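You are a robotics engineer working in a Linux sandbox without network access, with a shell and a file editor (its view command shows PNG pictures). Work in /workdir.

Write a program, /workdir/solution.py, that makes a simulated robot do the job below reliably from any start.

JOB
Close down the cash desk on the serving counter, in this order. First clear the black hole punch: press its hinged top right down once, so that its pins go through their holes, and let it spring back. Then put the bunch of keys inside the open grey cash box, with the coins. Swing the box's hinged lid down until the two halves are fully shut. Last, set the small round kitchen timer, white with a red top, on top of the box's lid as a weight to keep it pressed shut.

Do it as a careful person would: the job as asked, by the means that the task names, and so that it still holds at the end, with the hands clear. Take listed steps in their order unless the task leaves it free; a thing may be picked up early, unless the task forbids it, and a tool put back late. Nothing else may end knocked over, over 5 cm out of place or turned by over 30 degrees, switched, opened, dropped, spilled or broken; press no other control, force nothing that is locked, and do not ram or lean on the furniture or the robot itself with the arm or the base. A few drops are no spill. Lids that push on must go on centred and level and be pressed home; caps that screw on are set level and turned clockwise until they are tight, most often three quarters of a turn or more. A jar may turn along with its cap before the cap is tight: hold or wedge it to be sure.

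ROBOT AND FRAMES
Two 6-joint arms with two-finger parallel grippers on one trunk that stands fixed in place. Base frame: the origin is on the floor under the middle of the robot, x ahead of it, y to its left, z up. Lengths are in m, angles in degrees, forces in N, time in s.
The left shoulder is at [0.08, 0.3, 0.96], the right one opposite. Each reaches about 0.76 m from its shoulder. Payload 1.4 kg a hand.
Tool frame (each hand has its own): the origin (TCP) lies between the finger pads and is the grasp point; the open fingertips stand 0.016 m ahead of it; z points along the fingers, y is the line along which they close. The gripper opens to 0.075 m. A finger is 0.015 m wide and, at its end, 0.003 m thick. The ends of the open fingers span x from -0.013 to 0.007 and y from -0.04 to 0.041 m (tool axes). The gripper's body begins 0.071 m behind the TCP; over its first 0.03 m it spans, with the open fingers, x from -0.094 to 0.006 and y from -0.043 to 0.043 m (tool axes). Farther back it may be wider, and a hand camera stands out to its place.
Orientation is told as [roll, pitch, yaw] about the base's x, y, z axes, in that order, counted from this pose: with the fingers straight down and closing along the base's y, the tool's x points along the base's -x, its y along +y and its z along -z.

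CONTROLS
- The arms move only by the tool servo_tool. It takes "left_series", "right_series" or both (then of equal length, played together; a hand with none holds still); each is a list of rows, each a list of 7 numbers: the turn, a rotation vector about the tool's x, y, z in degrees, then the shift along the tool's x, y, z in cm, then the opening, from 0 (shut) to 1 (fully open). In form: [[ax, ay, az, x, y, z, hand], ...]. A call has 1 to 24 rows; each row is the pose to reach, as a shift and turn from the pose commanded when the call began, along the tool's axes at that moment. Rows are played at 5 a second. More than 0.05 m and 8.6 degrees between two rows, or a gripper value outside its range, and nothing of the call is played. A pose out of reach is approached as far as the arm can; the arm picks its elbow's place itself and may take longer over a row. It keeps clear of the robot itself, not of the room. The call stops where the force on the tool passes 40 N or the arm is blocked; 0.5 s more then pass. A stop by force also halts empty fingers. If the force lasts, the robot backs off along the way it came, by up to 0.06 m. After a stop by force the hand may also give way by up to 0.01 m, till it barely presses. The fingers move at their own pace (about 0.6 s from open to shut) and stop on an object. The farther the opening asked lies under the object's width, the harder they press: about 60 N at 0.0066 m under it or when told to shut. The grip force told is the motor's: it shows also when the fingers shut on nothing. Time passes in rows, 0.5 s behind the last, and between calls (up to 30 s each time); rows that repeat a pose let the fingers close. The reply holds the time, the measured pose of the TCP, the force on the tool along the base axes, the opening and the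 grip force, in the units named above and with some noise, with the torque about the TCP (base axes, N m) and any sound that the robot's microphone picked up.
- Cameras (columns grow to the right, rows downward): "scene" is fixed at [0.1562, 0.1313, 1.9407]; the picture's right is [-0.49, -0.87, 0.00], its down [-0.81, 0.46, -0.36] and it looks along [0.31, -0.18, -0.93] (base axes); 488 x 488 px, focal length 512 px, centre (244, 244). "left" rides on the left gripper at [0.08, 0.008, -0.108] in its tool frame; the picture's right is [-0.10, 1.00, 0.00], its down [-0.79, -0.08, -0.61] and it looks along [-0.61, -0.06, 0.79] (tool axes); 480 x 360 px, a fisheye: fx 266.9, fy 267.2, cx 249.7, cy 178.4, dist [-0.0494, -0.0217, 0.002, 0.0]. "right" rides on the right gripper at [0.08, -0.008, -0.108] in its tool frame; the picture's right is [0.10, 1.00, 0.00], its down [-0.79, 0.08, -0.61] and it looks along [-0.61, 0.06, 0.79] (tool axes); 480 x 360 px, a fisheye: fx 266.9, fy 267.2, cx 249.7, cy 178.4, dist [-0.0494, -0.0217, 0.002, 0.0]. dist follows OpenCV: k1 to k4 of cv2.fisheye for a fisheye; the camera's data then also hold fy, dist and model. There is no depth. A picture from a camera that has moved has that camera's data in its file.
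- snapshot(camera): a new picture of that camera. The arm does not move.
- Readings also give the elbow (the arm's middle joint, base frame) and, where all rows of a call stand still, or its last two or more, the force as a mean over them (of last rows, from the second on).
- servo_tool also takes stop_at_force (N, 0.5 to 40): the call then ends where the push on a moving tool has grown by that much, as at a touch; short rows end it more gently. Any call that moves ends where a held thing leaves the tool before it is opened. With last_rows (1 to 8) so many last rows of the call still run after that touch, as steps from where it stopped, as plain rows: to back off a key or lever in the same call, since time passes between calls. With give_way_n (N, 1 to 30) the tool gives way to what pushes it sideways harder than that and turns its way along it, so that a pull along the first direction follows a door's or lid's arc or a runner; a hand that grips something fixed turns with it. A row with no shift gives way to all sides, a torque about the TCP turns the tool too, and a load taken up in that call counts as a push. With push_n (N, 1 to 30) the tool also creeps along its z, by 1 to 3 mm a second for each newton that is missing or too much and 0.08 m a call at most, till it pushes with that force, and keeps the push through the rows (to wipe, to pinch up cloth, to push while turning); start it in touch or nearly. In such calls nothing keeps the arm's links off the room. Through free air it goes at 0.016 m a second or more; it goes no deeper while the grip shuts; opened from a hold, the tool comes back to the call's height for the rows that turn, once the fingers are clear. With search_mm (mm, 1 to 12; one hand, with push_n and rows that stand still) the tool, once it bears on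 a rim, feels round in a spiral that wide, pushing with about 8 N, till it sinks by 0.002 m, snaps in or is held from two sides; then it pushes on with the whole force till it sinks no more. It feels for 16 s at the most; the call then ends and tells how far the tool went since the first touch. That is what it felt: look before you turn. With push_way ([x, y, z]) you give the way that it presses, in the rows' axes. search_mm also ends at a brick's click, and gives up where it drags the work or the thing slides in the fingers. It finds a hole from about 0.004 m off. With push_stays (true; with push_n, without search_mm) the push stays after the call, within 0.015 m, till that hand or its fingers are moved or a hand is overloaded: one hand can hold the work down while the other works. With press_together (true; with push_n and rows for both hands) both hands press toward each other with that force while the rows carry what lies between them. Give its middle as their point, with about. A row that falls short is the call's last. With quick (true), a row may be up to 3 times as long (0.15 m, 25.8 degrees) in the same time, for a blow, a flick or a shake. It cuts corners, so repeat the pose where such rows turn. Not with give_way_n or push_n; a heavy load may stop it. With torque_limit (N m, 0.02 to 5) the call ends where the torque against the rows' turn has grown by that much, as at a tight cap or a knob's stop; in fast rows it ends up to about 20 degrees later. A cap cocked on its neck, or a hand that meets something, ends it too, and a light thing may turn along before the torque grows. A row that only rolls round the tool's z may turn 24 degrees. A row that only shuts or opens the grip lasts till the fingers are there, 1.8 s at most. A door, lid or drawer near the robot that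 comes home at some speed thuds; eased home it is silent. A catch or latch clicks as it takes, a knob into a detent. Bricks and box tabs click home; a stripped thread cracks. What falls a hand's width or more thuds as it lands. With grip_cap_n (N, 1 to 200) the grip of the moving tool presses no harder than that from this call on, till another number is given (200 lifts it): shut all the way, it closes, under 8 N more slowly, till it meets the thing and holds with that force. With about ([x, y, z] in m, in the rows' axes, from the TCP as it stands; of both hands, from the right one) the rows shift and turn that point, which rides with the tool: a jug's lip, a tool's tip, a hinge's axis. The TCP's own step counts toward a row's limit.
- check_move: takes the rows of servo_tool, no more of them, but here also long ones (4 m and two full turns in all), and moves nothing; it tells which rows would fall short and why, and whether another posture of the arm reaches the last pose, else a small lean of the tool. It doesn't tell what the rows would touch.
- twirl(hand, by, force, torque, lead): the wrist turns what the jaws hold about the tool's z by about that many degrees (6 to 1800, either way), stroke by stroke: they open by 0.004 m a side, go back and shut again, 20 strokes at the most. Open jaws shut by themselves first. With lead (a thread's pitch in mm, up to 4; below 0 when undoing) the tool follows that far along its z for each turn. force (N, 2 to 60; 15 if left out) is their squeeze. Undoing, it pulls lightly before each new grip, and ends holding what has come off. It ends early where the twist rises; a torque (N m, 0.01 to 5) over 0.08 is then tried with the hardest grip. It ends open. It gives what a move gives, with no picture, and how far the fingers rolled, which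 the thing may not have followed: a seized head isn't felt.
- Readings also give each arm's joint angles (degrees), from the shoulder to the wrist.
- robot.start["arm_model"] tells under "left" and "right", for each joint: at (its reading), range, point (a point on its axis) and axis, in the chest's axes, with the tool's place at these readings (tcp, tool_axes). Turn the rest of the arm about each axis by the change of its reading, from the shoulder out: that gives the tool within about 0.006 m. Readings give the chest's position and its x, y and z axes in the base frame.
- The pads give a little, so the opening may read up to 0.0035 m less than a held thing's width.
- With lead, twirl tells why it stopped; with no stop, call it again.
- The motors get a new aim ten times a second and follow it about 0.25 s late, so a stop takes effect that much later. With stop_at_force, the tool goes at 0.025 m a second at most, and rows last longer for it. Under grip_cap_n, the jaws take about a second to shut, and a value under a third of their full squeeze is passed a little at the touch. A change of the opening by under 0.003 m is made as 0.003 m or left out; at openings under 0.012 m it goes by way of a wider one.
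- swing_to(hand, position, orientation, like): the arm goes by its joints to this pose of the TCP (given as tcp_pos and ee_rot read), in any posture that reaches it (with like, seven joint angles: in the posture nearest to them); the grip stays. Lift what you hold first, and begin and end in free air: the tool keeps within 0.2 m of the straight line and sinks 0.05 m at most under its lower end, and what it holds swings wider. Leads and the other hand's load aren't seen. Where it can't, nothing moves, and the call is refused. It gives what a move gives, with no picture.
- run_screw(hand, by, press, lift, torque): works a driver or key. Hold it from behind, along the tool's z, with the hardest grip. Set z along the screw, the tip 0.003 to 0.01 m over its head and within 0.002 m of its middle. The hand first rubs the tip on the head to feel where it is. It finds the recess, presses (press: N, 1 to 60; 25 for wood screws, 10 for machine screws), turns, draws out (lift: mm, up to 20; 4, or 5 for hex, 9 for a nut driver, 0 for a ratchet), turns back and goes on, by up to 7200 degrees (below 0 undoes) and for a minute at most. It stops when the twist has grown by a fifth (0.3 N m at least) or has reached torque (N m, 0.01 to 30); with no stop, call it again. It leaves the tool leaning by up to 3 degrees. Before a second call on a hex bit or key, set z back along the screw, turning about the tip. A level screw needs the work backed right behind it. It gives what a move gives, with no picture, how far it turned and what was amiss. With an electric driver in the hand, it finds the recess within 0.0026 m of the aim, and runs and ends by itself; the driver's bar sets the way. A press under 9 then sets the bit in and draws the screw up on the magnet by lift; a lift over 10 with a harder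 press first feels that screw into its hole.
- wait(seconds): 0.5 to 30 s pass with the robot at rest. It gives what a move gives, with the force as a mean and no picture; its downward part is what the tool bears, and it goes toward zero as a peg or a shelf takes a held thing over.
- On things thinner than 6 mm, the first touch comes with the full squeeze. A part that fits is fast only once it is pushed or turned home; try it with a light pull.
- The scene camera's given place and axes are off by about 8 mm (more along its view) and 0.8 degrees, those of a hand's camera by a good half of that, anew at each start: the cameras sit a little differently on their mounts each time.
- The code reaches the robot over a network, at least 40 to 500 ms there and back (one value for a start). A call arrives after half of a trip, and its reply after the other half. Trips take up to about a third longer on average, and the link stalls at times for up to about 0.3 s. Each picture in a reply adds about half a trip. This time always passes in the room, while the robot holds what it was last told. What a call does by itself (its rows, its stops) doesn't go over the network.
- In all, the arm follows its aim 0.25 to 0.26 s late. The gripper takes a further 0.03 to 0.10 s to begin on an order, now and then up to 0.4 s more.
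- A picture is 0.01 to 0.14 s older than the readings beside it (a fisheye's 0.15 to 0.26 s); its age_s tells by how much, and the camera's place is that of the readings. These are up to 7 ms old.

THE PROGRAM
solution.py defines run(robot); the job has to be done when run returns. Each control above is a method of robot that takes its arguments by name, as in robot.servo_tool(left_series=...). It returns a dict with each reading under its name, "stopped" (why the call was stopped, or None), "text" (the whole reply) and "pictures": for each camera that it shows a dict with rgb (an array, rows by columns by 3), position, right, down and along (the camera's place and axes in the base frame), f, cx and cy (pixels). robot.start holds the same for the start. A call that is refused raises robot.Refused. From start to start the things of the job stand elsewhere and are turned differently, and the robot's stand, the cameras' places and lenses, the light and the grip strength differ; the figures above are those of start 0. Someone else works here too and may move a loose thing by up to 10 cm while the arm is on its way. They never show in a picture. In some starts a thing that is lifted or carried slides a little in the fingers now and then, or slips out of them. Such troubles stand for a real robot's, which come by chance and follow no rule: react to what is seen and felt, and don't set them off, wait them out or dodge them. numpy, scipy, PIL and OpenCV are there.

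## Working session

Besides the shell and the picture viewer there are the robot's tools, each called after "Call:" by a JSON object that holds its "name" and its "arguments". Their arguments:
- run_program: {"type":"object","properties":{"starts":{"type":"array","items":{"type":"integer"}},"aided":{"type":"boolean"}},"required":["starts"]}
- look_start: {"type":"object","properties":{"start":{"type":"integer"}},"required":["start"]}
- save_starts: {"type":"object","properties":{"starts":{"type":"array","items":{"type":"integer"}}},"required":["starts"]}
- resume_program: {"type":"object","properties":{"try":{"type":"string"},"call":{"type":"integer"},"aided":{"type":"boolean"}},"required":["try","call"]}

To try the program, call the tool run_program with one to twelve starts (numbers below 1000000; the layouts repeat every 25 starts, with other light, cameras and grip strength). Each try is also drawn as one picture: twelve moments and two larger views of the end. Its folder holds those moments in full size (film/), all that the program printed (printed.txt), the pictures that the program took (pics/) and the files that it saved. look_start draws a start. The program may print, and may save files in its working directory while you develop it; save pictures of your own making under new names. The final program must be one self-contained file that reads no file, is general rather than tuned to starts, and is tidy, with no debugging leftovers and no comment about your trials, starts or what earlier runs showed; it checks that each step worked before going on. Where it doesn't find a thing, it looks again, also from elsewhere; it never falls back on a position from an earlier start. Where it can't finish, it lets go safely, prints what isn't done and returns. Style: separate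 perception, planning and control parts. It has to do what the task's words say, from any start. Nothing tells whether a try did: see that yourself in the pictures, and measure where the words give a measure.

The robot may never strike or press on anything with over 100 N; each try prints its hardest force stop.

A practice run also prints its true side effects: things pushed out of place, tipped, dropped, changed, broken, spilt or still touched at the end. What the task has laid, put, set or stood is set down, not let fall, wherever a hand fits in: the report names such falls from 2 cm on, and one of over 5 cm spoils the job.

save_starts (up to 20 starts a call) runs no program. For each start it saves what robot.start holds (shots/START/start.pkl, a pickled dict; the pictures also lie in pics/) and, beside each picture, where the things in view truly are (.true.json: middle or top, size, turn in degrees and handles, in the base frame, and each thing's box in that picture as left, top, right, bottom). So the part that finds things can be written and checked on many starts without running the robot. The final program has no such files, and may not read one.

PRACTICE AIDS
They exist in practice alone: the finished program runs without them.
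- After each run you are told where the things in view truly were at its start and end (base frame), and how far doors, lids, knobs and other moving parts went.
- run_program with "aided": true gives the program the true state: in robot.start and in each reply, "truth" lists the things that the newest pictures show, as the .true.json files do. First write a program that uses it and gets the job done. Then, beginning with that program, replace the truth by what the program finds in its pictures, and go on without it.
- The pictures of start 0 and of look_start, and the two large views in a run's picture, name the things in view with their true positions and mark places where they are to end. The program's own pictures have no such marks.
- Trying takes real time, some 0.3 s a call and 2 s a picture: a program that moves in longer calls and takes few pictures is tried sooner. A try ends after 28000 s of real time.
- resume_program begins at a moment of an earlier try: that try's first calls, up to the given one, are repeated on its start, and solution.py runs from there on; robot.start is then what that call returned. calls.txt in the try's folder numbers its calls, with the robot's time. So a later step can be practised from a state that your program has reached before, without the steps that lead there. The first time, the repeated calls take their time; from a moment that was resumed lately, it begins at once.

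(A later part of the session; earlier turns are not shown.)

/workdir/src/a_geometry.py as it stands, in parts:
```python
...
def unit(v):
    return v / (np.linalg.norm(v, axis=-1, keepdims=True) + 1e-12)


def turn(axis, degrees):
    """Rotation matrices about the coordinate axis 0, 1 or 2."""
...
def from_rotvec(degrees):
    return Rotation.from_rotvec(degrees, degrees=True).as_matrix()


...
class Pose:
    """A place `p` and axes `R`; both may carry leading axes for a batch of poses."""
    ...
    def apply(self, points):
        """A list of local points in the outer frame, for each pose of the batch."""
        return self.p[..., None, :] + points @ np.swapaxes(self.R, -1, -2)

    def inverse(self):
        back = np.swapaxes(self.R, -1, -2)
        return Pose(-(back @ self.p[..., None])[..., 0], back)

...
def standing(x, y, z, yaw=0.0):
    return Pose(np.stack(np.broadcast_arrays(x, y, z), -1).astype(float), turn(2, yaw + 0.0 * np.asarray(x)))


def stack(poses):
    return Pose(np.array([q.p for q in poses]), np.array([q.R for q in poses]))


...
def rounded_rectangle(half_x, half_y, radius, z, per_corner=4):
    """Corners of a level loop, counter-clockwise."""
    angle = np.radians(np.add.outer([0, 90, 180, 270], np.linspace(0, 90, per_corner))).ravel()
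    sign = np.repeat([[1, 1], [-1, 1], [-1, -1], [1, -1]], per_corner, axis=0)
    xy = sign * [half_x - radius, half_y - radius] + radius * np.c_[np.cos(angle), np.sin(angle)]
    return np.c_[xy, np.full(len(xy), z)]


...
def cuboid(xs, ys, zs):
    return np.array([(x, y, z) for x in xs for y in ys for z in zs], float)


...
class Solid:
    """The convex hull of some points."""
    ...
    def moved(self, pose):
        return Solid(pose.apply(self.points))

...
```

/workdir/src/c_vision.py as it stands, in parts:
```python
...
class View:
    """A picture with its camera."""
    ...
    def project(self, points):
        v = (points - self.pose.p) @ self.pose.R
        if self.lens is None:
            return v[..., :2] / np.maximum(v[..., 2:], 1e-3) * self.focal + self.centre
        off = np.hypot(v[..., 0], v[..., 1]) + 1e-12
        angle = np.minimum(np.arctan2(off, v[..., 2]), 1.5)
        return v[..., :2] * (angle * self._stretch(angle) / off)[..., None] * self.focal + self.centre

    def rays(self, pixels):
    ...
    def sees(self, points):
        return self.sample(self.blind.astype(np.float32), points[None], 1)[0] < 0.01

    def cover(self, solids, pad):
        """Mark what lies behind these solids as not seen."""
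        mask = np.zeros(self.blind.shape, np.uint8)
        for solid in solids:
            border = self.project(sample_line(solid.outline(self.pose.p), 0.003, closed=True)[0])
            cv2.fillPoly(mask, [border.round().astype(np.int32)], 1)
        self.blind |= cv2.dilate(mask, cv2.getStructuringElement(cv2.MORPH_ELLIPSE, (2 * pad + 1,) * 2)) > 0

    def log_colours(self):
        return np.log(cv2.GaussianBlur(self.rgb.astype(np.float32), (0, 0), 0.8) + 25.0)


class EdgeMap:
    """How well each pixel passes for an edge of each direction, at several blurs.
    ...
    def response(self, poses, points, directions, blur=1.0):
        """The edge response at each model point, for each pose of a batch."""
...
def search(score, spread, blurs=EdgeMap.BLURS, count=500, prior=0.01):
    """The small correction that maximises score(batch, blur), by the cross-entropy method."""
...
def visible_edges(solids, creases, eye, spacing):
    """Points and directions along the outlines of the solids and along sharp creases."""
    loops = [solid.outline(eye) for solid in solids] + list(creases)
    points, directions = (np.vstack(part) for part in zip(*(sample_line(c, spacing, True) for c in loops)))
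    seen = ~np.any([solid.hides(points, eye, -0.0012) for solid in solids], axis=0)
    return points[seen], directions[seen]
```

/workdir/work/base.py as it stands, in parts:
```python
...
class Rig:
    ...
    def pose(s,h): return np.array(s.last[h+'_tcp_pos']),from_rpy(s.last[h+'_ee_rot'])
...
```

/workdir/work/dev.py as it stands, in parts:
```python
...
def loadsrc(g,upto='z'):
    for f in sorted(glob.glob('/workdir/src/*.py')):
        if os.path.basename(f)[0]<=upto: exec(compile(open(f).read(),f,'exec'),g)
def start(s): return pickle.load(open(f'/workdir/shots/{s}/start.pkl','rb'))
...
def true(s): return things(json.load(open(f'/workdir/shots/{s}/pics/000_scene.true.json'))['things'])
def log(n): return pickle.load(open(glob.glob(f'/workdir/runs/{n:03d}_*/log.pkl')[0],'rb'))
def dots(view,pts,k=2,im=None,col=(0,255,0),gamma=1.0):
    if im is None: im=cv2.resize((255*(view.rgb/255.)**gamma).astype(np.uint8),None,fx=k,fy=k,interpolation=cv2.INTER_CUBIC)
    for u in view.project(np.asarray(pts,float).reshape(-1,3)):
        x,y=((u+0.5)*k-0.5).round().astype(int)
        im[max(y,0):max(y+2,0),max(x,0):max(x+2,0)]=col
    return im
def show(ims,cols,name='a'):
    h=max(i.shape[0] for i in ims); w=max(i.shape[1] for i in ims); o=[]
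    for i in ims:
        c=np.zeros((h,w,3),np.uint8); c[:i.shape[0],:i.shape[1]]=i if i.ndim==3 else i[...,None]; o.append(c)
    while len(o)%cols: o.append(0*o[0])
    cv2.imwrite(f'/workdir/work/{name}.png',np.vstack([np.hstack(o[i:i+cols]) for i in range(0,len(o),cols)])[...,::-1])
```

View /workdir/work/a.png

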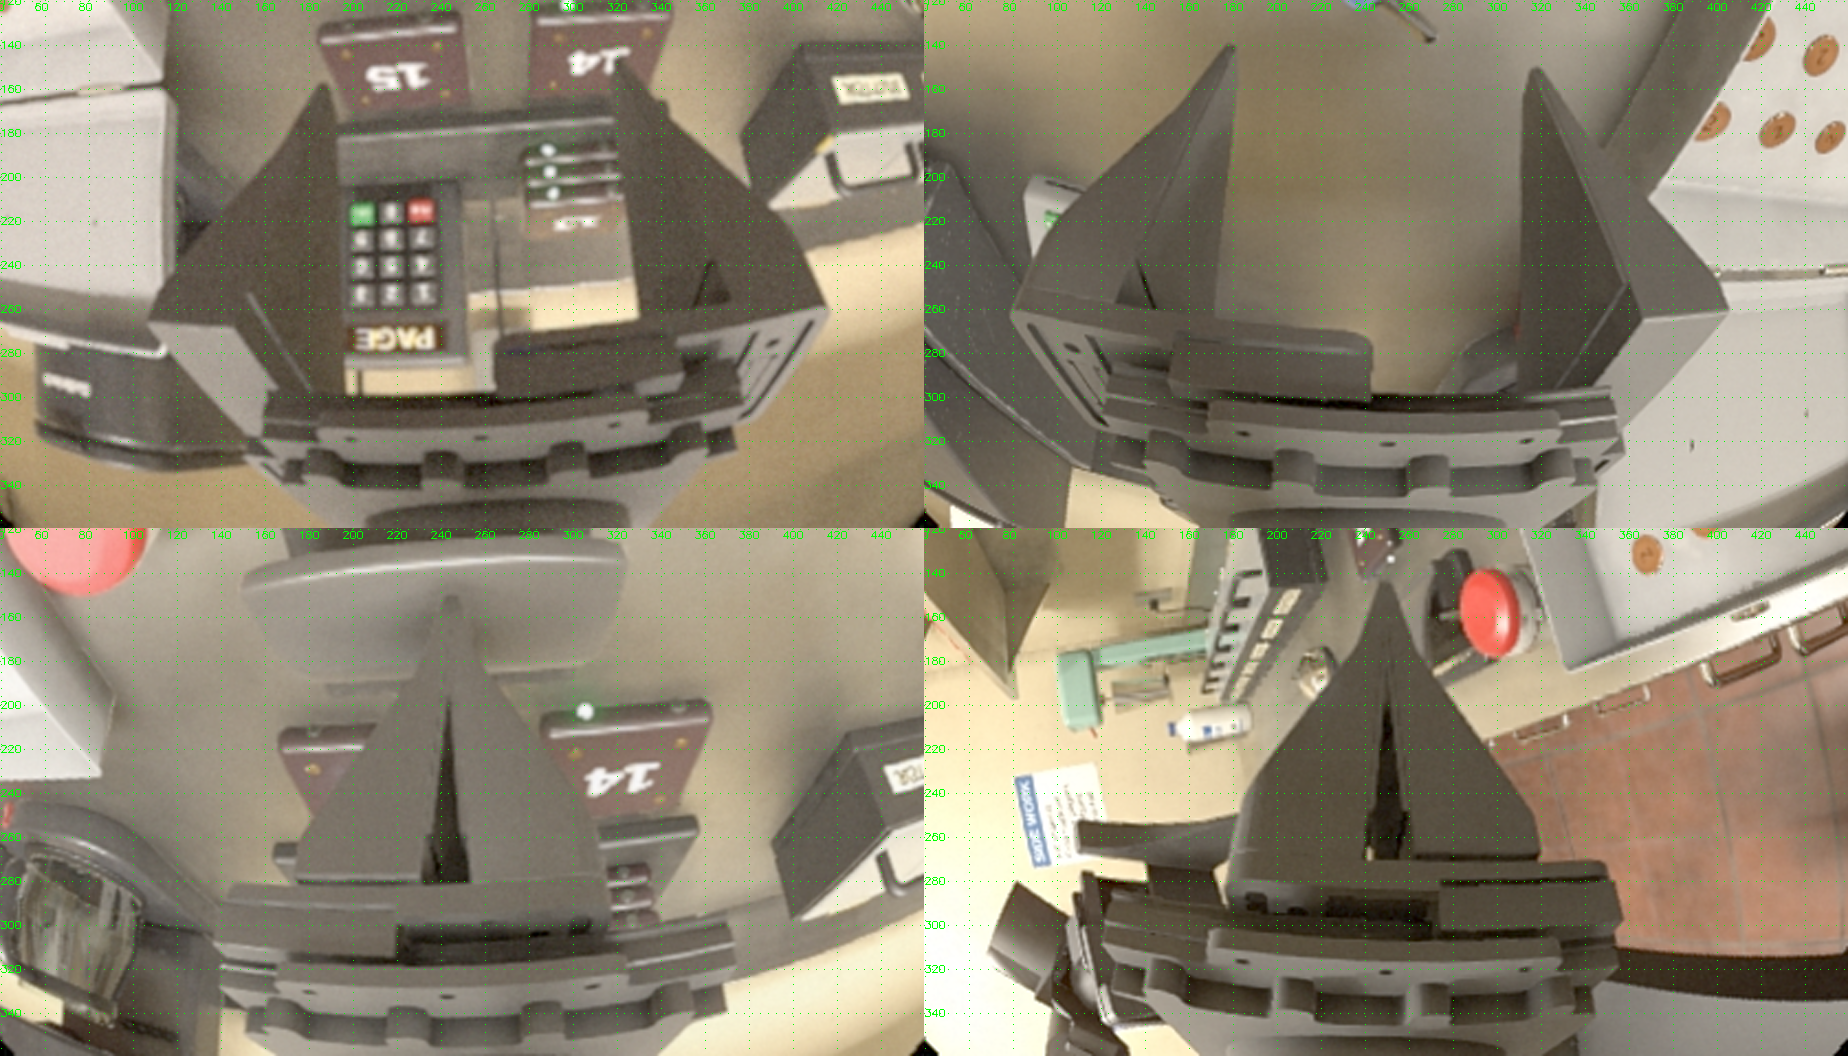

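```bash
cd /workdir/work; cat > hand2.py <<'E'
from dev import *; loadsrc(globals())
def tool(r,h): return Pose(np.array(r[h+'_tcp_pos']),Rotation.from_euler('xyz',r[h+'_ee_rot'],degrees=True).as_matrix()@FINGERS_DOWN)
np.set_printoptions(precision=1,suppress=True)
L=log(4)
def local(r,h):
    v=View(r['pictures'][h]); v.pose=tool(r,h).inverse()@v.pose; return v
for s in (0,1,2):
    d=start(s)
    for h in ('left','right'):
        v=local(d,h); print(s,h,v.pose.p*1000,v.pose.R[:,2].round(3)*100,v.focal,v.centre,v.lens)
v=local(L[22][1],'right')
def hit(uv,ax,val):
    r=v.rays(np.array(uv,float)); return 1000*(v.pose.p+r*((val-v.pose.p[ax])/r[:,ax])[:,None])
print('outer -',hit([(179,141),(176,144),(159,175),(98,231),(81,259)],0,0.007))
print('outer +',hit([(318,151),(322,154),(347,188),(394,240),(406,258),(367,263)],0,0.007))
print('closed',hit([(250,146),(232,178),(194,222),(183,245),(265,178),(315,243),(319,268),(241,268),(260,268)],0,0.007))
print('inner -',hit([(183,150),(178,200),(172,262)],1,-0.0375))
print('inner +',hit([(312,163),(311,220),(311,298)],1,0.0375))
print('body',hit([(123,295),(355,297),(150,340),(240,272),(155,266),(240,300)],0,0.006))
E
python3 hand2.py
```

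```text
0 left [  79.6    7.9 -107.3] [-60.9  -6.2  79.1] [266.9 267.2] [249.2 177.9] [-0. -0.  0.  0.]
0 right [  79.8   -7.6 -108.5] [-61.    5.7  79.1] [266.9 267.2] [249.2 177.9] [-0. -0.  0.  0.]
1 left [  79.8    7.9 -107.2] [-60.9  -5.8  79.1] [266.9 267.2] [249.2 177.9] [-0. -0.  0.  0.]
1 right [  80.    -7.6 -108.6] [-60.9   6.1  79.1] [266.9 267.2] [249.2 177.9] [-0. -0.  0.  0.]
2 left [  80.1    7.8 -107.7] [-60.9  -6.   79.1] [266.9 267.2] [249.2 177.9] [-0. -0.  0.  0.]
2 right [  79.6   -7.8 -108. ] [-61.    5.9  79. ] [266.9 267.2] [249.2 177.9] [-0. -0.  0.  0.]
outer - [[  7.  -39.1  13.4]
 [  7.  -40.   10.1]
 [  7.  -41.6 -17.3]
 [  7.  -57.4 -53.8]
 [  7.  -59.5 -67.8]]
outer + [[  7.   37.6  15.3]
 [  7.   39.4  12.5]
 [  7.   45.9 -16.1]
 [  7.   59.8 -48.7]
 [  7.   62.5 -58.6]
 [  7.   42.5 -59.5]]
closed [[  7.   -0.6  13.5]
 [  7.   -8.6 -15.3]
 [  7.  -21.2 -43.3]
 [  7.  -23.4 -54.4]
 [  7.    6.2 -13.4]
 [  7.   23.2 -49.8]
 [  7.   22.9 -60.9]
 [  7.   -3.4 -61.7]
 [  7.    2.7 -61.3]]
inner - [[  0.1 -37.5  15.3]
 [-19.9 -37.5  -4.1]
 [-39.3 -37.5 -32.2]]
inner + [[ -4.1  37.5  19.4]
 [-25.4  37.5  -6.7]
 [-45.7  37.5 -46.4]]
body [[  6.  -39.7 -76.9]
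 [  6.   34.6 -72.9]
 [  6.  -28.3 -90.1]
 [  6.   -3.6 -62.6]
 [  6.  -31.5 -63.8]
 [  6.   -3.4 -73. ]]
```

```bash
cd /workdir; cat > src/b_shapes.py <<'E'


# ======================================================================================
# Shapes of the hand and of the things
# ======================================================================================

COUNTER_Z = 0.88
FULL_OPENING = 0.075
TIP_AHEAD = 0.016

# Sections of a finger: (z, far x, near x, thickness) in the tool frame.
FINGER_SECTIONS = ((0.0155, -0.005, 0.007, 0.0022), (-0.015, -0.029, 0.007, 0.0072),
                   (-0.047, -0.049, 0.007, 0.0215), (-0.071, -0.090, 0.007, 0.0235))


def finger_solids(width):
    def section(side, z, far, near, thick):
        return np.array([(near, 0, z), (near, thick, z), (far, 0, z), (far, min(thick, 0.002 - 0.25 * min(z + 0.015, 0)), z)]
                        ) * [1, side, 1] + [0, side * width / 2, 0]
    return [Solid(section(side, *a), section(side, *b))
            for side in (1, -1) for a, b in zip(FINGER_SECTIONS, FINGER_SECTIONS[1:])]


PALM = Solid(cuboid((-0.094, 0.006), (-0.046, 0.046), (-0.101, -0.061)))

BOX_HALF = np.array([0.125, 0.084])
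BOX_RIM_Z = 0.053
BOX_FLOOR_Z = 0.004
HINGE = np.array([0.0, 0.086, 0.054])
LID_THICK = 0.034
LID_OPEN = 105.0
BOX_RIM = rounded_rectangle(*BOX_HALF, 0.012, BOX_RIM_Z)
BOX_BASE = Solid(BOX_RIM, rounded_rectangle(0.122, 0.081, 0.012, 0.001))
# The lid's own frame lies on the rim plane, over the box's middle when it is shut.
LID_RIM = rounded_rectangle(*BOX_HALF, 0.012, 0.0)
LID = Solid(LID_RIM, rounded_rectangle(0.124, 0.083, 0.012, 0.022), rounded_rectangle(0.112, 0.071, 0.012, LID_THICK))


def lid_pose(angle):
    """The lid's frame in the box's frame."""
    axes = turn(0, -np.asarray(angle, float))
    return Pose(HINGE - axes @ (HINGE * [1, 1, 0]), axes)


def box_parts(angle):
    """The solids of the box with its lid at this angle, and its sharp rims."""
    lid = lid_pose(angle)
    return [BOX_BASE, LID.moved(lid)], [BOX_RIM, lid.apply(LID_RIM)]
E
cat > work/cal_box.py <<'E'
from dev import *; loadsrc(globals())
np.set_printoptions(precision=1,suppress=True,linewidth=200)
def tool(r,h): return Pose(np.array(r[h+'_tcp_pos']),Rotation.from_euler('xyz',r[h+'_ee_rot'],degrees=True).as_matrix()@FINGERS_DOWN)
def hview(r,h):
    v=View(r['pictures'][h]); T=tool(r,h)
    v.cover([s.moved(T) for s in finger_solids(r[h+'_width'])+[PALM]],12)
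    rows,cols=np.indices(v.blind.shape); v.blind|=np.hypot(cols-v.centre[0],rows-v.centre[1])>268
    return v,T
def fitbox(v,c,box,ang,spread,E=None,blurs=EdgeMap.BLURS):
    E=E or EdgeMap(v,v.log_colours(),0.03)
    P,D=visible_edges(*box_parts(ang),box.inverse().at(v.pose.p),0.008)
    def poses(x):
        Rm=from_rotvec(x[...,:3]); return Pose(c+x[...,3:6]+Rm@(box.p-c),Rm@box.R)
    x=search(lambda x,b:E.response(poses(x),P,D,b).mean(1),spread,blurs,prior=0.003)
    q=poses(x); ok=v.sees(q.apply(P))
    return q,x,E.response(poses(x[None]),P,D)[0][ok].mean(),ok.mean(),E,P
def data():
    out=[]
    for n,ids in ((4,((5,'left'),(7,'left'),(15,'left'),(17,'left'),(19,'left'),(21,'right'),(23,'right'),(28,'right'),(34,'left'))),(5,((29,'right'),(61,'right'),(63,'right')))):
        L=log(n)
        for i,h in ids:
            r=L[i-1][1]; v,T=hview(r,h)
            box=standing(0.507,-0.05,.88,-93) if n==4 else standing(0.528,-0.107,.88,96)
            out.append((v,T,box,0 if i>60 else 105))
    return out
if __name__=='__main__':
    ims=[]
    for v,T,box,ang in data():
        t=time.time(); q,x,s,seen,E,P=fitbox(v,T.p,box,ang,[2.5,2.5,2.5,.005,.005,.005])
        print(x[:3],x[3:]*1000,round(s,2),round(seen,2),round(time.time()-t,1))
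        im=dots(v,q.apply(P),1.25); b=cv2.resize(v.blind.astype(np.uint8),im.shape[1::-1]); im[cv2.Canny(b*255,1,2)>0]=(255,0,0)
        ims.append(im[::-1,::-1])
    show(ims,3)
E
cd work; python3 cal_box.py
```

```text
[-0.6 -2.1 -0.7] [4.7 1.3 0.6] 0.48 0.77 0.7
[-1.  -1.6  0. ] [ 3.7  0.8 -1.5] 0.46 0.69 0.6
[-1.7 -1.3 -0.7] [ 5.7 -3.5 -1. ] 0.43 0.5 0.6
[-1.5 -0.9  0.2] [ 4.4 -3.4  1.8] 0.41 0.42 0.6
[-1.5 -1.4 -1.2] [ 3.1 -4.2  5. ] 0.47 0.64 0.6
[ 0.3 -5.  -1.9] [7.3 3.2 0.1] 0.49 0.67 0.6
[-1.2 -2.1 -5.5] [ 0.7  1.9 -1.3] 0.47 0.44 0.6
[ 1.4 -5.1 -1.7] [ 0.5 -1.5 10.2] 0.48 0.5 0.6
[-1.6 -2.9 -1.3] [ 4.7 -4.5  2.1] 0.52 0.84 0.6
[-1.6  1.6  2.6] [ 13.7  -4.4 -16. ] 0.53 0.75 0.4
[-2.4  1.5  0.1] [  1.2  -0.1 -14.4] 0.56 0.37 0.4
[-1.7  3.9  1.9] [ 10.   -3.2 -10. ] 0.57 0.92 0.5
```

View /workdir/work/a.png

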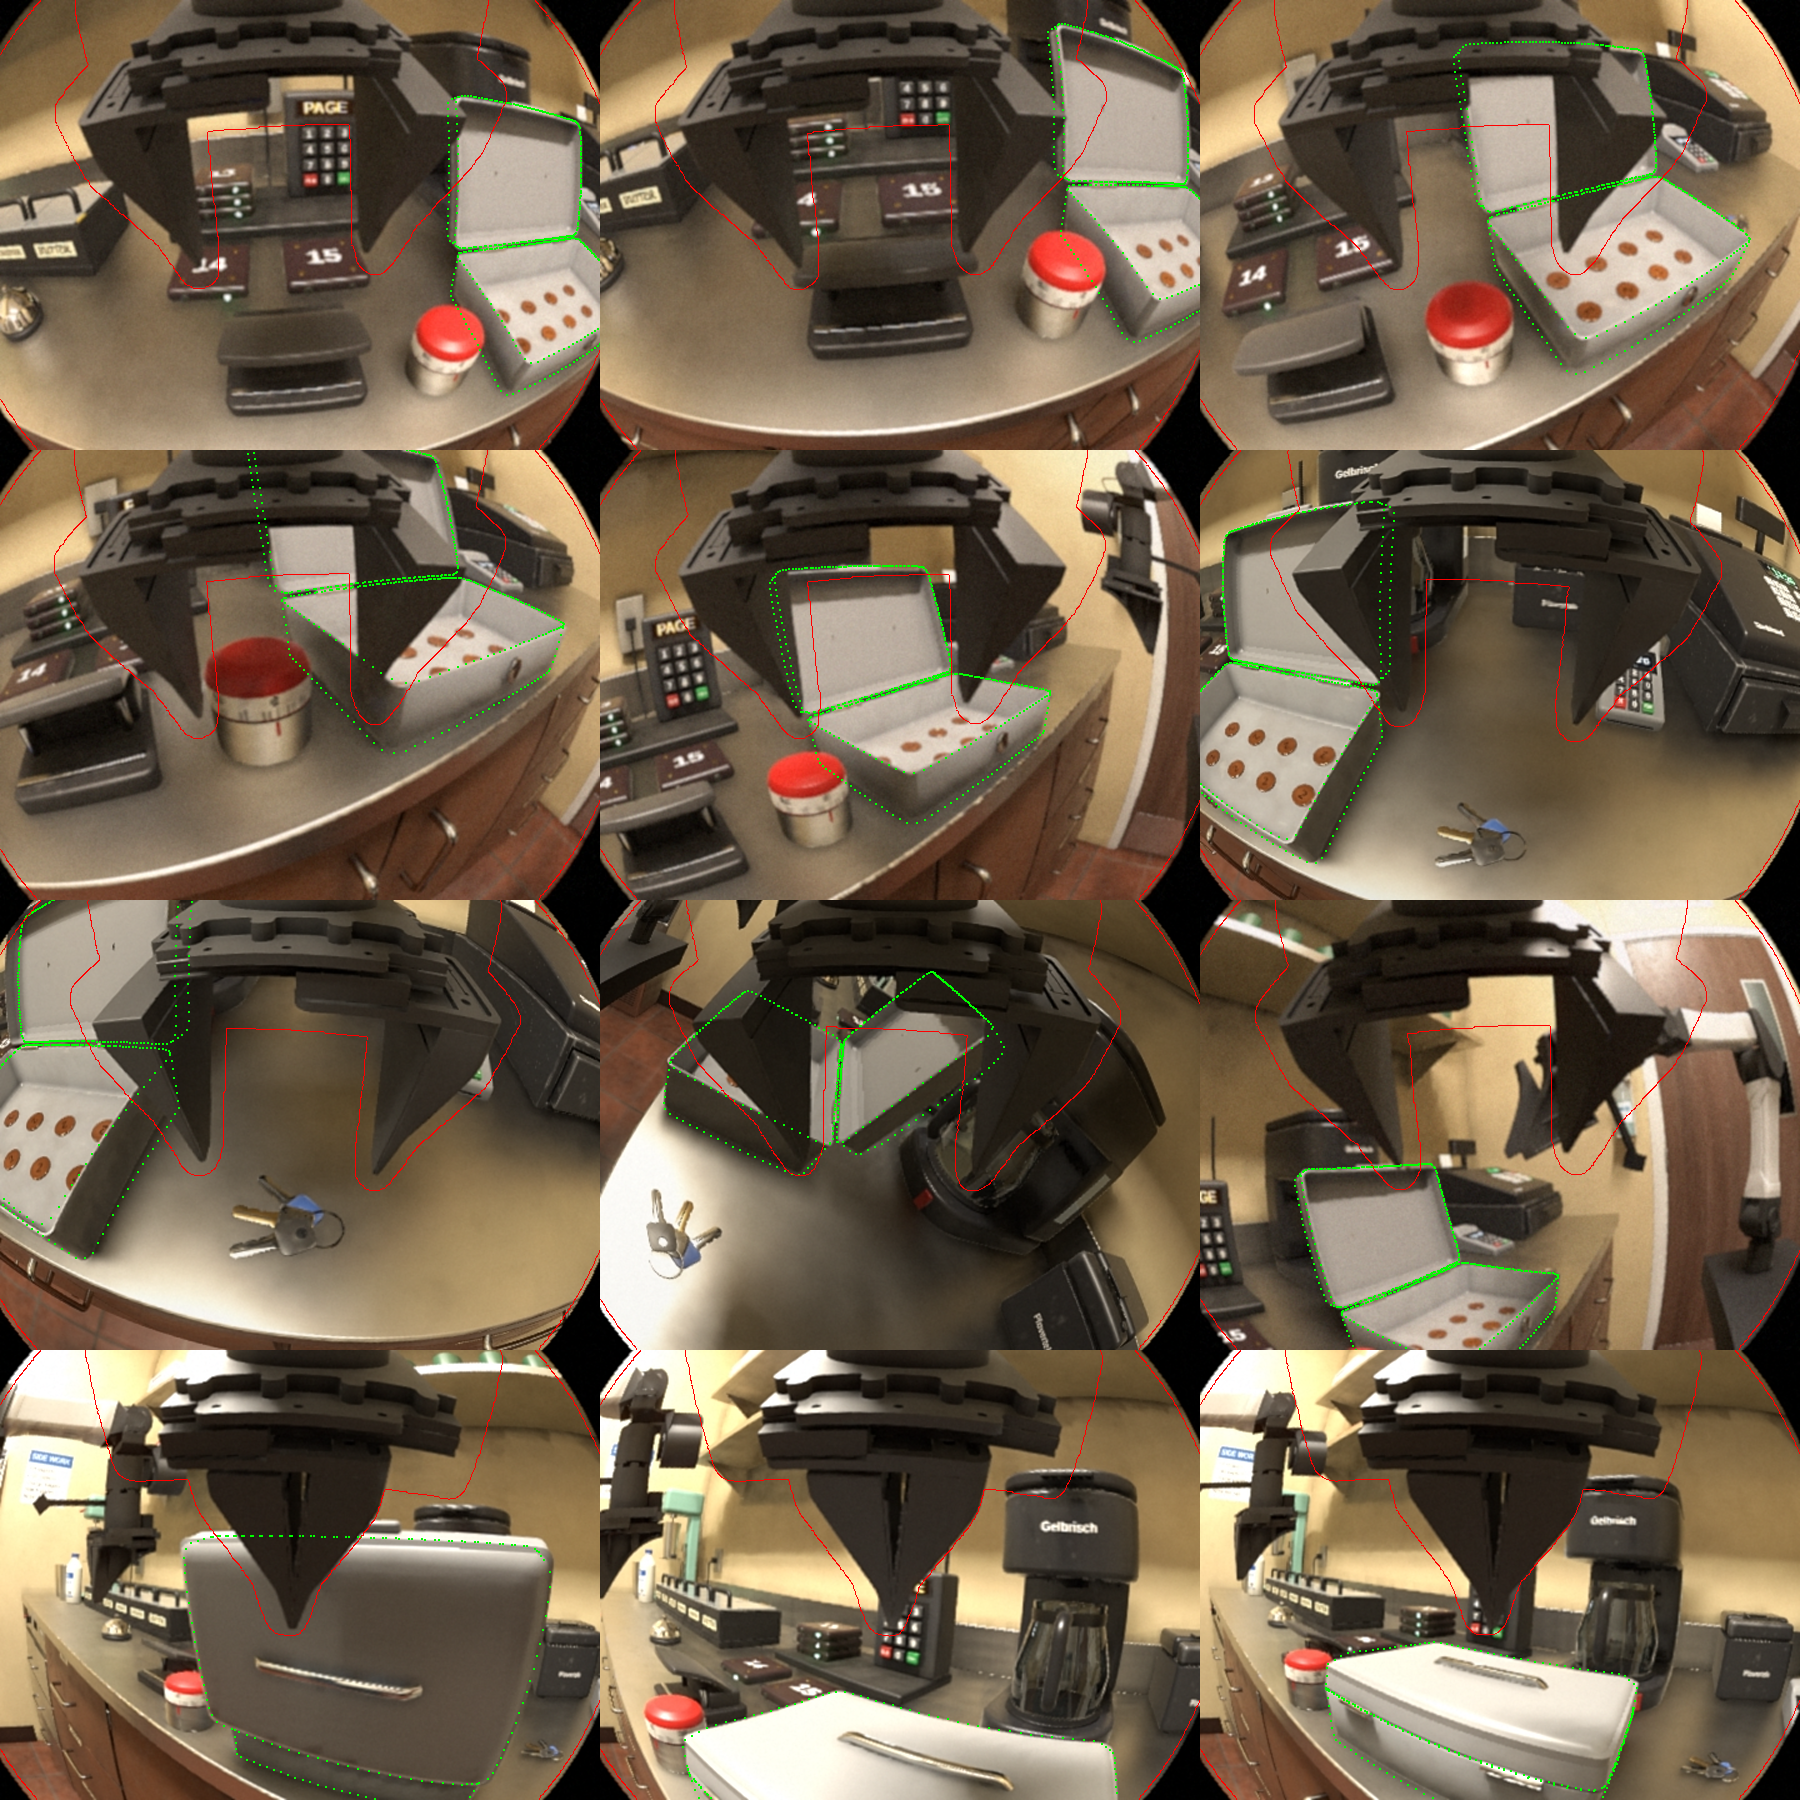

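```bash
cd /workdir/work; cat > bundle.py <<'E'
from cal_box import *
from scipy.ndimage import map_coordinates
def edge_points(v,img,q,P,D,w=3.0,signed=False,thr=0.015):
    ok=v.sees(q.apply(P)); P,D=P[ok],D[ok]
    u=v.project(q.apply(P)); t=unit(v.project(q.apply(P+.001*D))-u); n=np.c_[t[:,1],-t[:,0]]
    s=np.arange(-w-0.5,w+0.51,0.25); g=u[:,None]+n[:,None]*s[None,:,None]; img=np.atleast_3d(img)
    prof=np.stack([map_coordinates(img[...,c],[g[...,1],g[...,0]],order=3,mode='nearest') for c in range(img.shape[2])],-1)
    d=prof[:,4:]-prof[:,:-4]; d=-d.mean(-1) if signed else np.sqrt((d**2).mean(-1)); s=s[2:-2]
    k=d.argmax(1); good=(k>0)&(k<len(s)-1)&(d.max(1)>thr)
    return (u+n*s[k][:,None])[good],n[good]
def resid(v,q,model,pts,nrm):
    P,D=model(q.inverse().at(v.pose.p),0.003)
    u=v.project(q.apply(P)); t=unit(v.project(q.apply(P+.001*D))-u); n=np.c_[t[:,1],-t[:,0]]
    j=(np.linalg.norm(pts[:,None]-u[None],axis=-1)+20*(1-nrm@n.T)).argmin(1)
    return ((pts-u[j])*n[j]).sum(1)
def bundle(items,make,s0,sp,iters=5,w=3.0,signed=False,thr=0.015):
    # items: dict(v,img,pose(x),x,spread,arg)
    s=np.array(s0,float); sp=np.array(sp,float); ns=len(s)
    for it in range(iters):
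        H=np.diag(1/sp**2); g=-(s-s0)/sp**2; keep=[]; tot=[]
        for I in items:
            v,x=I['v'],I['x']; q=I['pose'](x); m=make(s,I['arg'])
            pts,n=edge_points(v,I['img'],q,*m(q.inverse().at(v.pose.p),I.get('sp',0.006)),w,signed,thr)
            r=resid(v,q,m,pts,n); sx=np.array(I['spread'],float)
            Js=np.stack([(resid(v,q,make(s+np.eye(ns)[k]*sp[k]*.05,I['arg']),pts,n)-r)/(sp[k]*.05) for k in range(ns)],1)
            Jx=np.stack([(resid(v,I['pose'](x+np.eye(len(x))[k]*sx[k]*.02),m,pts,n)-r)/(sx[k]*.02) for k in range(len(x))],1)
            W=1/(1+(r/0.8)**2)*(np.abs(Js*sp*.05).max(1)<1.5)*(np.abs(Jx*sx*.02).max(1)<1.5)*0.3
            A=Jx.T@(Jx*W[:,None])+np.diag(1/sx**2); B=Jx.T@(Js*W[:,None]); a=-Jx.T@(W*r)-x/sx**2
            H+=Js.T@(Js*W[:,None])-B.T@np.linalg.solve(A,B); g+=-Js.T@(W*r)-B.T@np.linalg.solve(A,a); keep.append((A,B,a)); tot+=list(np.abs(r))
        ds=np.linalg.solve(H,g); s=s+ds
        for I,(A,B,a) in zip(items,keep): I['x']=I['x']+np.linalg.solve(A,a-B@ds)
        print(it,round(np.median(tot),2),s*1000)
    print('sd',1000*np.sqrt(np.diag(np.linalg.inv(H))))
    return s
def poser(c,box):
    def poses(x):
        Rm=from_rotvec(x[...,:3]); return Pose(c+x[...,3:6]+Rm@(box.p-c),Rm@box.R)
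    return poses
E
cat > cal_box2.py <<'E'
from bundle import *
items=[]
for v,T,box,ang in data():
    sp=[2.5,2.5,2.5,.006,.006,.006]; q,x,s,seen,E,P=fitbox(v,T.p,box,ang,sp)
    for k in range(2): items.append(dict(v=v,img=v.log_colours(),pose=poser(T.p,box),x=x,spread=sp,arg=ang))
for s in range(0,24):
    v=View(start(s)['pictures']['scene']); t=true(s)['cash box']; box=standing(*t['centre'][:2],.88,t['yaw']); sp=[.6,.6,.8,.012,.012,.012]
    q,x,sc,seen,E,P=fitbox(v,box.p,box,105,sp); print(s,x[:3],x[3:]*1000,round(sc,2),end=' | ')
    items.append(dict(v=v,img=v.log_colours(),pose=poser(box.p,box),x=x,spread=sp,arg=105))
def make(s,ang):
    hy,r,rim,bx,by,n1,i1,i2,n2,hy2,hz,lx,ly=s
    R=rounded_rectangle(.125,hy,r,rim); B=Solid(R,rounded_rectangle(.125-bx,hy-by,r,0.001))
    ax=turn(0,-ang); H=np.array([0,hy2,hz]); L=Pose(H-ax@(H*[1,1,0]),ax)
    LR=L.apply(rounded_rectangle(lx,ly,r,0)); S=Solid(LR,L.apply(rounded_rectangle(lx-i1,ly-i1,r,n1)),L.apply(rounded_rectangle(lx-i2,ly-i2,r,n2)))
    return lambda eye,sp: visible_edges([B,S],[R,LR],eye,sp)
print()
s=bundle(items,make,[.084,.012,.053,.003,.003,.022,.002,.013,.034,.086,.054,.125,.084],[.002,.004,.001,.004,.004,.004,.003,.004,.004,.001,.001,.002,.002],7,4.0)
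ims=[]
for I in items[:24:2]:
    q=I['pose'](I['x']); print(I['x'][:3],I['x'][3:]*1000)
for k in (4,10,14,18,20,22):
    I=items[k]; q=I['pose'](I['x']); P,_=make(s,I['arg'])(q.inverse().at(I['v'].pose.p),0.01); ims.append(dots(I['v'],q.apply(P),1.3,gamma=0.8)[::-1,::-1])
show(ims,3)
E
time python3 cal_box2.py
```

```text
0 [-0.1 -0.5 -0.1] [ -3.8  -9.6 -12.4] 0.55 | 1 [-0.4  0.   0.7] [-7.4  6.9 -2.1] 0.47 | 2 [ 0.  -0.6  0.4] [ 13.6   6.5 -13.2] 0.55 | 3 [-0.3  0.  -0.3] [ -0.2 -10.7 -19.8] 0.41 | 4 [-0.3 -0.7 -0.6] [ 27.4 -22.3 -21.6] 0.6 | 5 [-0.2 -0.4  0.5] [-17.1  -5.6  -1.8] 0.49 | 6 [-0.2  0.   0.2] [ -6.    0.3 -11.3] 0.54 | 7 [0.  0.3 0.6] [-22.3   1.7 -16.2] 0.52 | 8 [ 0.1 -0.3 -0.2] [-5.5 12.5 -8.9] 0.53 | 9 [-0.1 -0.3 -0.3] [  6.1 -12.2 -12.2] 0.59 | 10 [-0.5  0.2  1. ] [ -3.5 -10.5   1.5] 0.41 | 11 [-0.3 -0.   0.2] [-17.7  -4.3 -17. ] 0.52 | 12 [-0.5 -0.4 -0.2] [-20.9  -4.7 -23.4] 0.53 | 13 [ 0.1 -0.2 -0.4] [ 19.7  11.1 -15.4] 0.56 | 14 [-0.4 -0.4  0. ] [  0.4 -23.3 -14.9] 0.59 | 15 [-0.3  0.2  0.6] [-14.8  -7.8 -20.6] 0.62 | 16 [-0.3 -0.9 -0.6] [ 12.    2.1 -27.7] 0.52 | 17 [ 0.  -0.8 -0.2] [  7.5  -0.7 -21.1] 0.51 | 18 [ 0.4 -0.2  0.2] [ 1.6 -1.   2.4] 0.52 | 19 [-0.6 -0.1  0.4] [-2.2 -7.9 -6.2] 0.58 | 20 [ 0.3 -0.4  0.1] [  5.3  18.  -18. ] 0.47 | 21 [-0.1 -0.1  0.5] [-0.4 -5.8 -0.9] 0.46 | 22 [-0.4 -0.7  0.3] [17.   6.1 -1.1] 0.54 | 23 [ 0.3 -0.1  0.3] [10.7 -7.6 -4.9] 0.46 | 
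0 0.5 [ 83.9  12.   53.1   3.7   3.8  22.3   2.   12.9  32.6  86.1  54.2 125.1  83.9]
1 0.5 [ 84.   11.9  53.    4.1   4.9  23.1   2.1  13.   31.7  86.1  54.2 125.3  83.8]
2 0.47 [ 84.   11.9  52.9   4.5   5.6  23.4   2.1  13.5  31.1  86.1  54.1 125.2  83.6]
3 0.36 [ 84.   11.7  52.9   4.8   6.3  23.4   2.1  13.8  30.8  86.1  54.2 125.3  83.6]
4 0.36 [ 83.9  11.5  52.6   4.9   6.7  23.4   2.2  13.9  30.5  86.1  54.  125.3  83.6]
5 0.34 [ 83.9  11.1  52.7   5.3   7.1  23.6   2.5  13.6  30.1  86.1  54.1 125.3  83.6]
6 0.26 [ 83.9  10.6  52.8   5.6   7.5  23.7   2.5  14.   30.2  86.1  54.2 125.3  83.5]
sd [0.1 0.2 0.1 0.2 0.2 0.2 0.1 0.7 0.3 0.1 0.1 0.1 0.1]
[-1.  -1.7 -1.1] [ 7.2  1.9 -0.9]
[-1.1 -1.3 -0.8] [ 7.   2.8 -0.9]
[-1.8 -1.2 -0.9] [ 6.9 -4.1 -1.6]
[-1.4 -0.6 -0.4] [ 4.6 -2.   3. ]
[-1.5 -0.9 -1.8] [ 7.8 -3.1  5.9]
[ 0.6 -4.  -1.6] [8.8 1.2 2. ]
[-1.4 -1.4 -5.6] [-4.5 -3.   4.2]
[ 1.1 -4.8 -1.5] [-1.  -4.5 14.3]
[-0.9 -1.8 -1.6] [ 6.  -3.5 10.2]
[-1.3  2.4  3.1] [ 12.2  -6.2 -14.4]
[-1.8  1.   0.9] [  1.6  -0.8 -11.7]
[-1.3  3.3  1.8] [ 8.3 -4.  -9.3]
real	2m14.125s
user	3m55.198s
sys	0m0.676s
```

```bash
cd /workdir/work; python3 - <<'E'
s=open('/workdir/src/b_shapes.py').read()
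s=s.replace("rounded_rectangle(0.122, 0.081, 0.012, 0.001)","rounded_rectangle(0.119, 0.0765, 0.011, 0.001)").replace("LID_THICK = 0.034","LID_THICK = 0.0305").replace("rounded_rectangle(0.124, 0.083, 0.012, 0.022), rounded_rectangle(0.112, 0.071, 0.012, LID_THICK)","rounded_rectangle(0.1228, 0.0812, 0.011, 0.0237),\n            rounded_rectangle(0.111, 0.070, 0.011, LID_THICK)")
open('/workdir/src/b_shapes.py','w').write(s)
E
cat > cal_punch.py <<'E'
from bundle import *
def make(s,arg=None):
    h,r,w,fx,fz,fb,mx,mz,m2z,bx,bz,w2=s
    B=Solid(rounded_rectangle(.0525,.0575,r,0),rounded_rectangle(.0525,.0575,r,h))
    prof=[(fx+.004,fz,w-.002),(fx,fz-.004,w-.004),(fx+.003,fb,w),(-0.025,m2z,w-.002),(0.0,mz,w-.002),(0.02,mx,w-.002),(bx,bz,w),(bx,0.03,w)]
    Lv=Solid(np.array([(x,sg*y,z) for x,z,y in prof for sg in (1,-1)]))
    C=Solid(cuboid((0.0,0.04),(-w2,w2),(h-.004,0.04)))
    return lambda eye,sp: visible_edges([B,Lv,C],[],eye,sp)
s0=[.016,.008,.054,-.05,.075,.066,.055,.066,.072,.036,.04,.05]
items=[]
for n,ids,py in ((4,(5,7,9,12,15,17,19),.26),(5,(5,),.21)):
    L=log(n)
    for i in ids:
        v,T=hview(L[i-1][1],'left'); items.append(dict(v=v,img=v.log_colours(),pose=poser(T.p,standing(.52,py,.88)),x=np.array([-1.2,-1.3,-.8,.006,0,0]),spread=[1,1,1.5,.005,.005,.004],arg=0,sp=.004))
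for s in (2,4,5,6,7,8,9,10,12,13,14,15,16,17,18,19,21,23):
    v=View(start(s)['pictures']['scene']); T=true(s); t=T['cash box']; box=standing(*t['centre'][:2],.88,t['yaw']); sp=[.6,.6,.8,.012,.012,.012]
    q,x,sc,seen,E,P=fitbox(v,box.p,box,105,sp)
    v.pose=(box@q.inverse())@v.pose
    pu=standing(*T['hole punch']['centre'][:2],.88)
    items.append(dict(v=v,img=v.log_colours(),pose=poser(pu.p,pu),x=np.zeros(6),spread=[.2,.2,.3,.002,.002,.002],arg=0))
for I in items[:8]:
    v=I['v']; E=EdgeMap(v,v.log_colours(),.03); P,D=make(s0)(I['pose'](I['x']).inverse().at(v.pose.p),.004)
    I['x']=I['x']+search(lambda x,b:E.response(I['pose'](x+I['x']),P,D,b).mean(1),I['spread'],prior=.01)
s=bundle(items,make,s0,[.003,.003,.003,.005,.002,.004,.004,.004,.003,.005,.005,.004],7,5.0)
ims=[]
for I in items[:8]+items[8::5]:
    q=I['pose'](I['x']); v=I['v']; P,_=make(s)(q.inverse().at(v.pose.p),0.004); k=2 if v.lens is not None else 4.5
    im=dots(v,q.apply(P),k,gamma=0.7); c=(v.project(q.at([0,0,.04]))*k).astype(int); im=np.pad(im,((200,200),(220,220),(0,0)))[c[1]:c[1]+400,c[0]:c[0]+440]
    ims.append(im[::-1,::-1]); print(I['x'][:3],I['x'][3:]*1000,end='|')
show(ims,4)
E
time python3 cal_punch.py
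```

```text
0 1.0 [ 14.    8.2  54.  -49.9  75.7  65.3  53.3  63.8  71.1  36.1  39.4  49.8]
1 0.75 [ 12.4  10.   53.8 -49.   76.   63.2  51.2  62.1  70.2  36.8  37.8  49.3]
2 0.5 [ 11.6  10.2  53.7 -48.5  74.3  62.4  49.7  61.2  70.3  36.9  38.3  49.1]
3 0.5 [ 11.4  10.7  53.4 -48.2  73.9  61.8  49.9  61.   70.6  37.1  36.9  48.7]
4 0.43 [ 11.   10.8  53.2 -48.2  74.5  61.6  49.4  60.8  70.4  37.4  36.   48.7]
5 0.33 [ 11.1  10.8  53.1 -48.   74.4  61.6  49.2  61.2  70.3  37.5  35.2  48.5]
6 0.25 [ 10.7  11.   53.1 -47.8  74.   61.3  49.   60.7  70.3  37.7  34.9  48.6]
sd [0.5 0.4 0.2 0.3 1.2 0.5 0.6 0.5 0.9 0.5 0.9 0.2]
[-0.6 -1.8 -0.4] [ 8.6 -1.5 -0.2]|[-0.3 -2.3 -0.4] [ 8.4 -2.4 -1.7]|[-0.4 -0.1 -0.2] [11.3 -3.  -0.2]|[ 0.4 -0.3 -0.4] [ 5.  -4.3  3.2]|[-0.3 -2.8 -0.7] [11.6 -7.4 -0.4]|[-1.5 -0.1 -1. ] [12.  -2.2  0.4]|[-0.8 -1.5 -1.6] [ 7.7 -8.5  4. ]|[-0.9  0.1 -1.7] [ 9.7 -6.6  6.1]|[-0.  0. -0.] [0.5 3.9 0.9]|[-0.  0. -0.] [-1.4  6.   2.4]|[-0.  0. -0.] [-2.   4.   1.1]|[-0.  0. -0.] [-2.   1.2 -0.5]|
real	0m25.216s
user	0m25.056s
sys	0m0.443s
```

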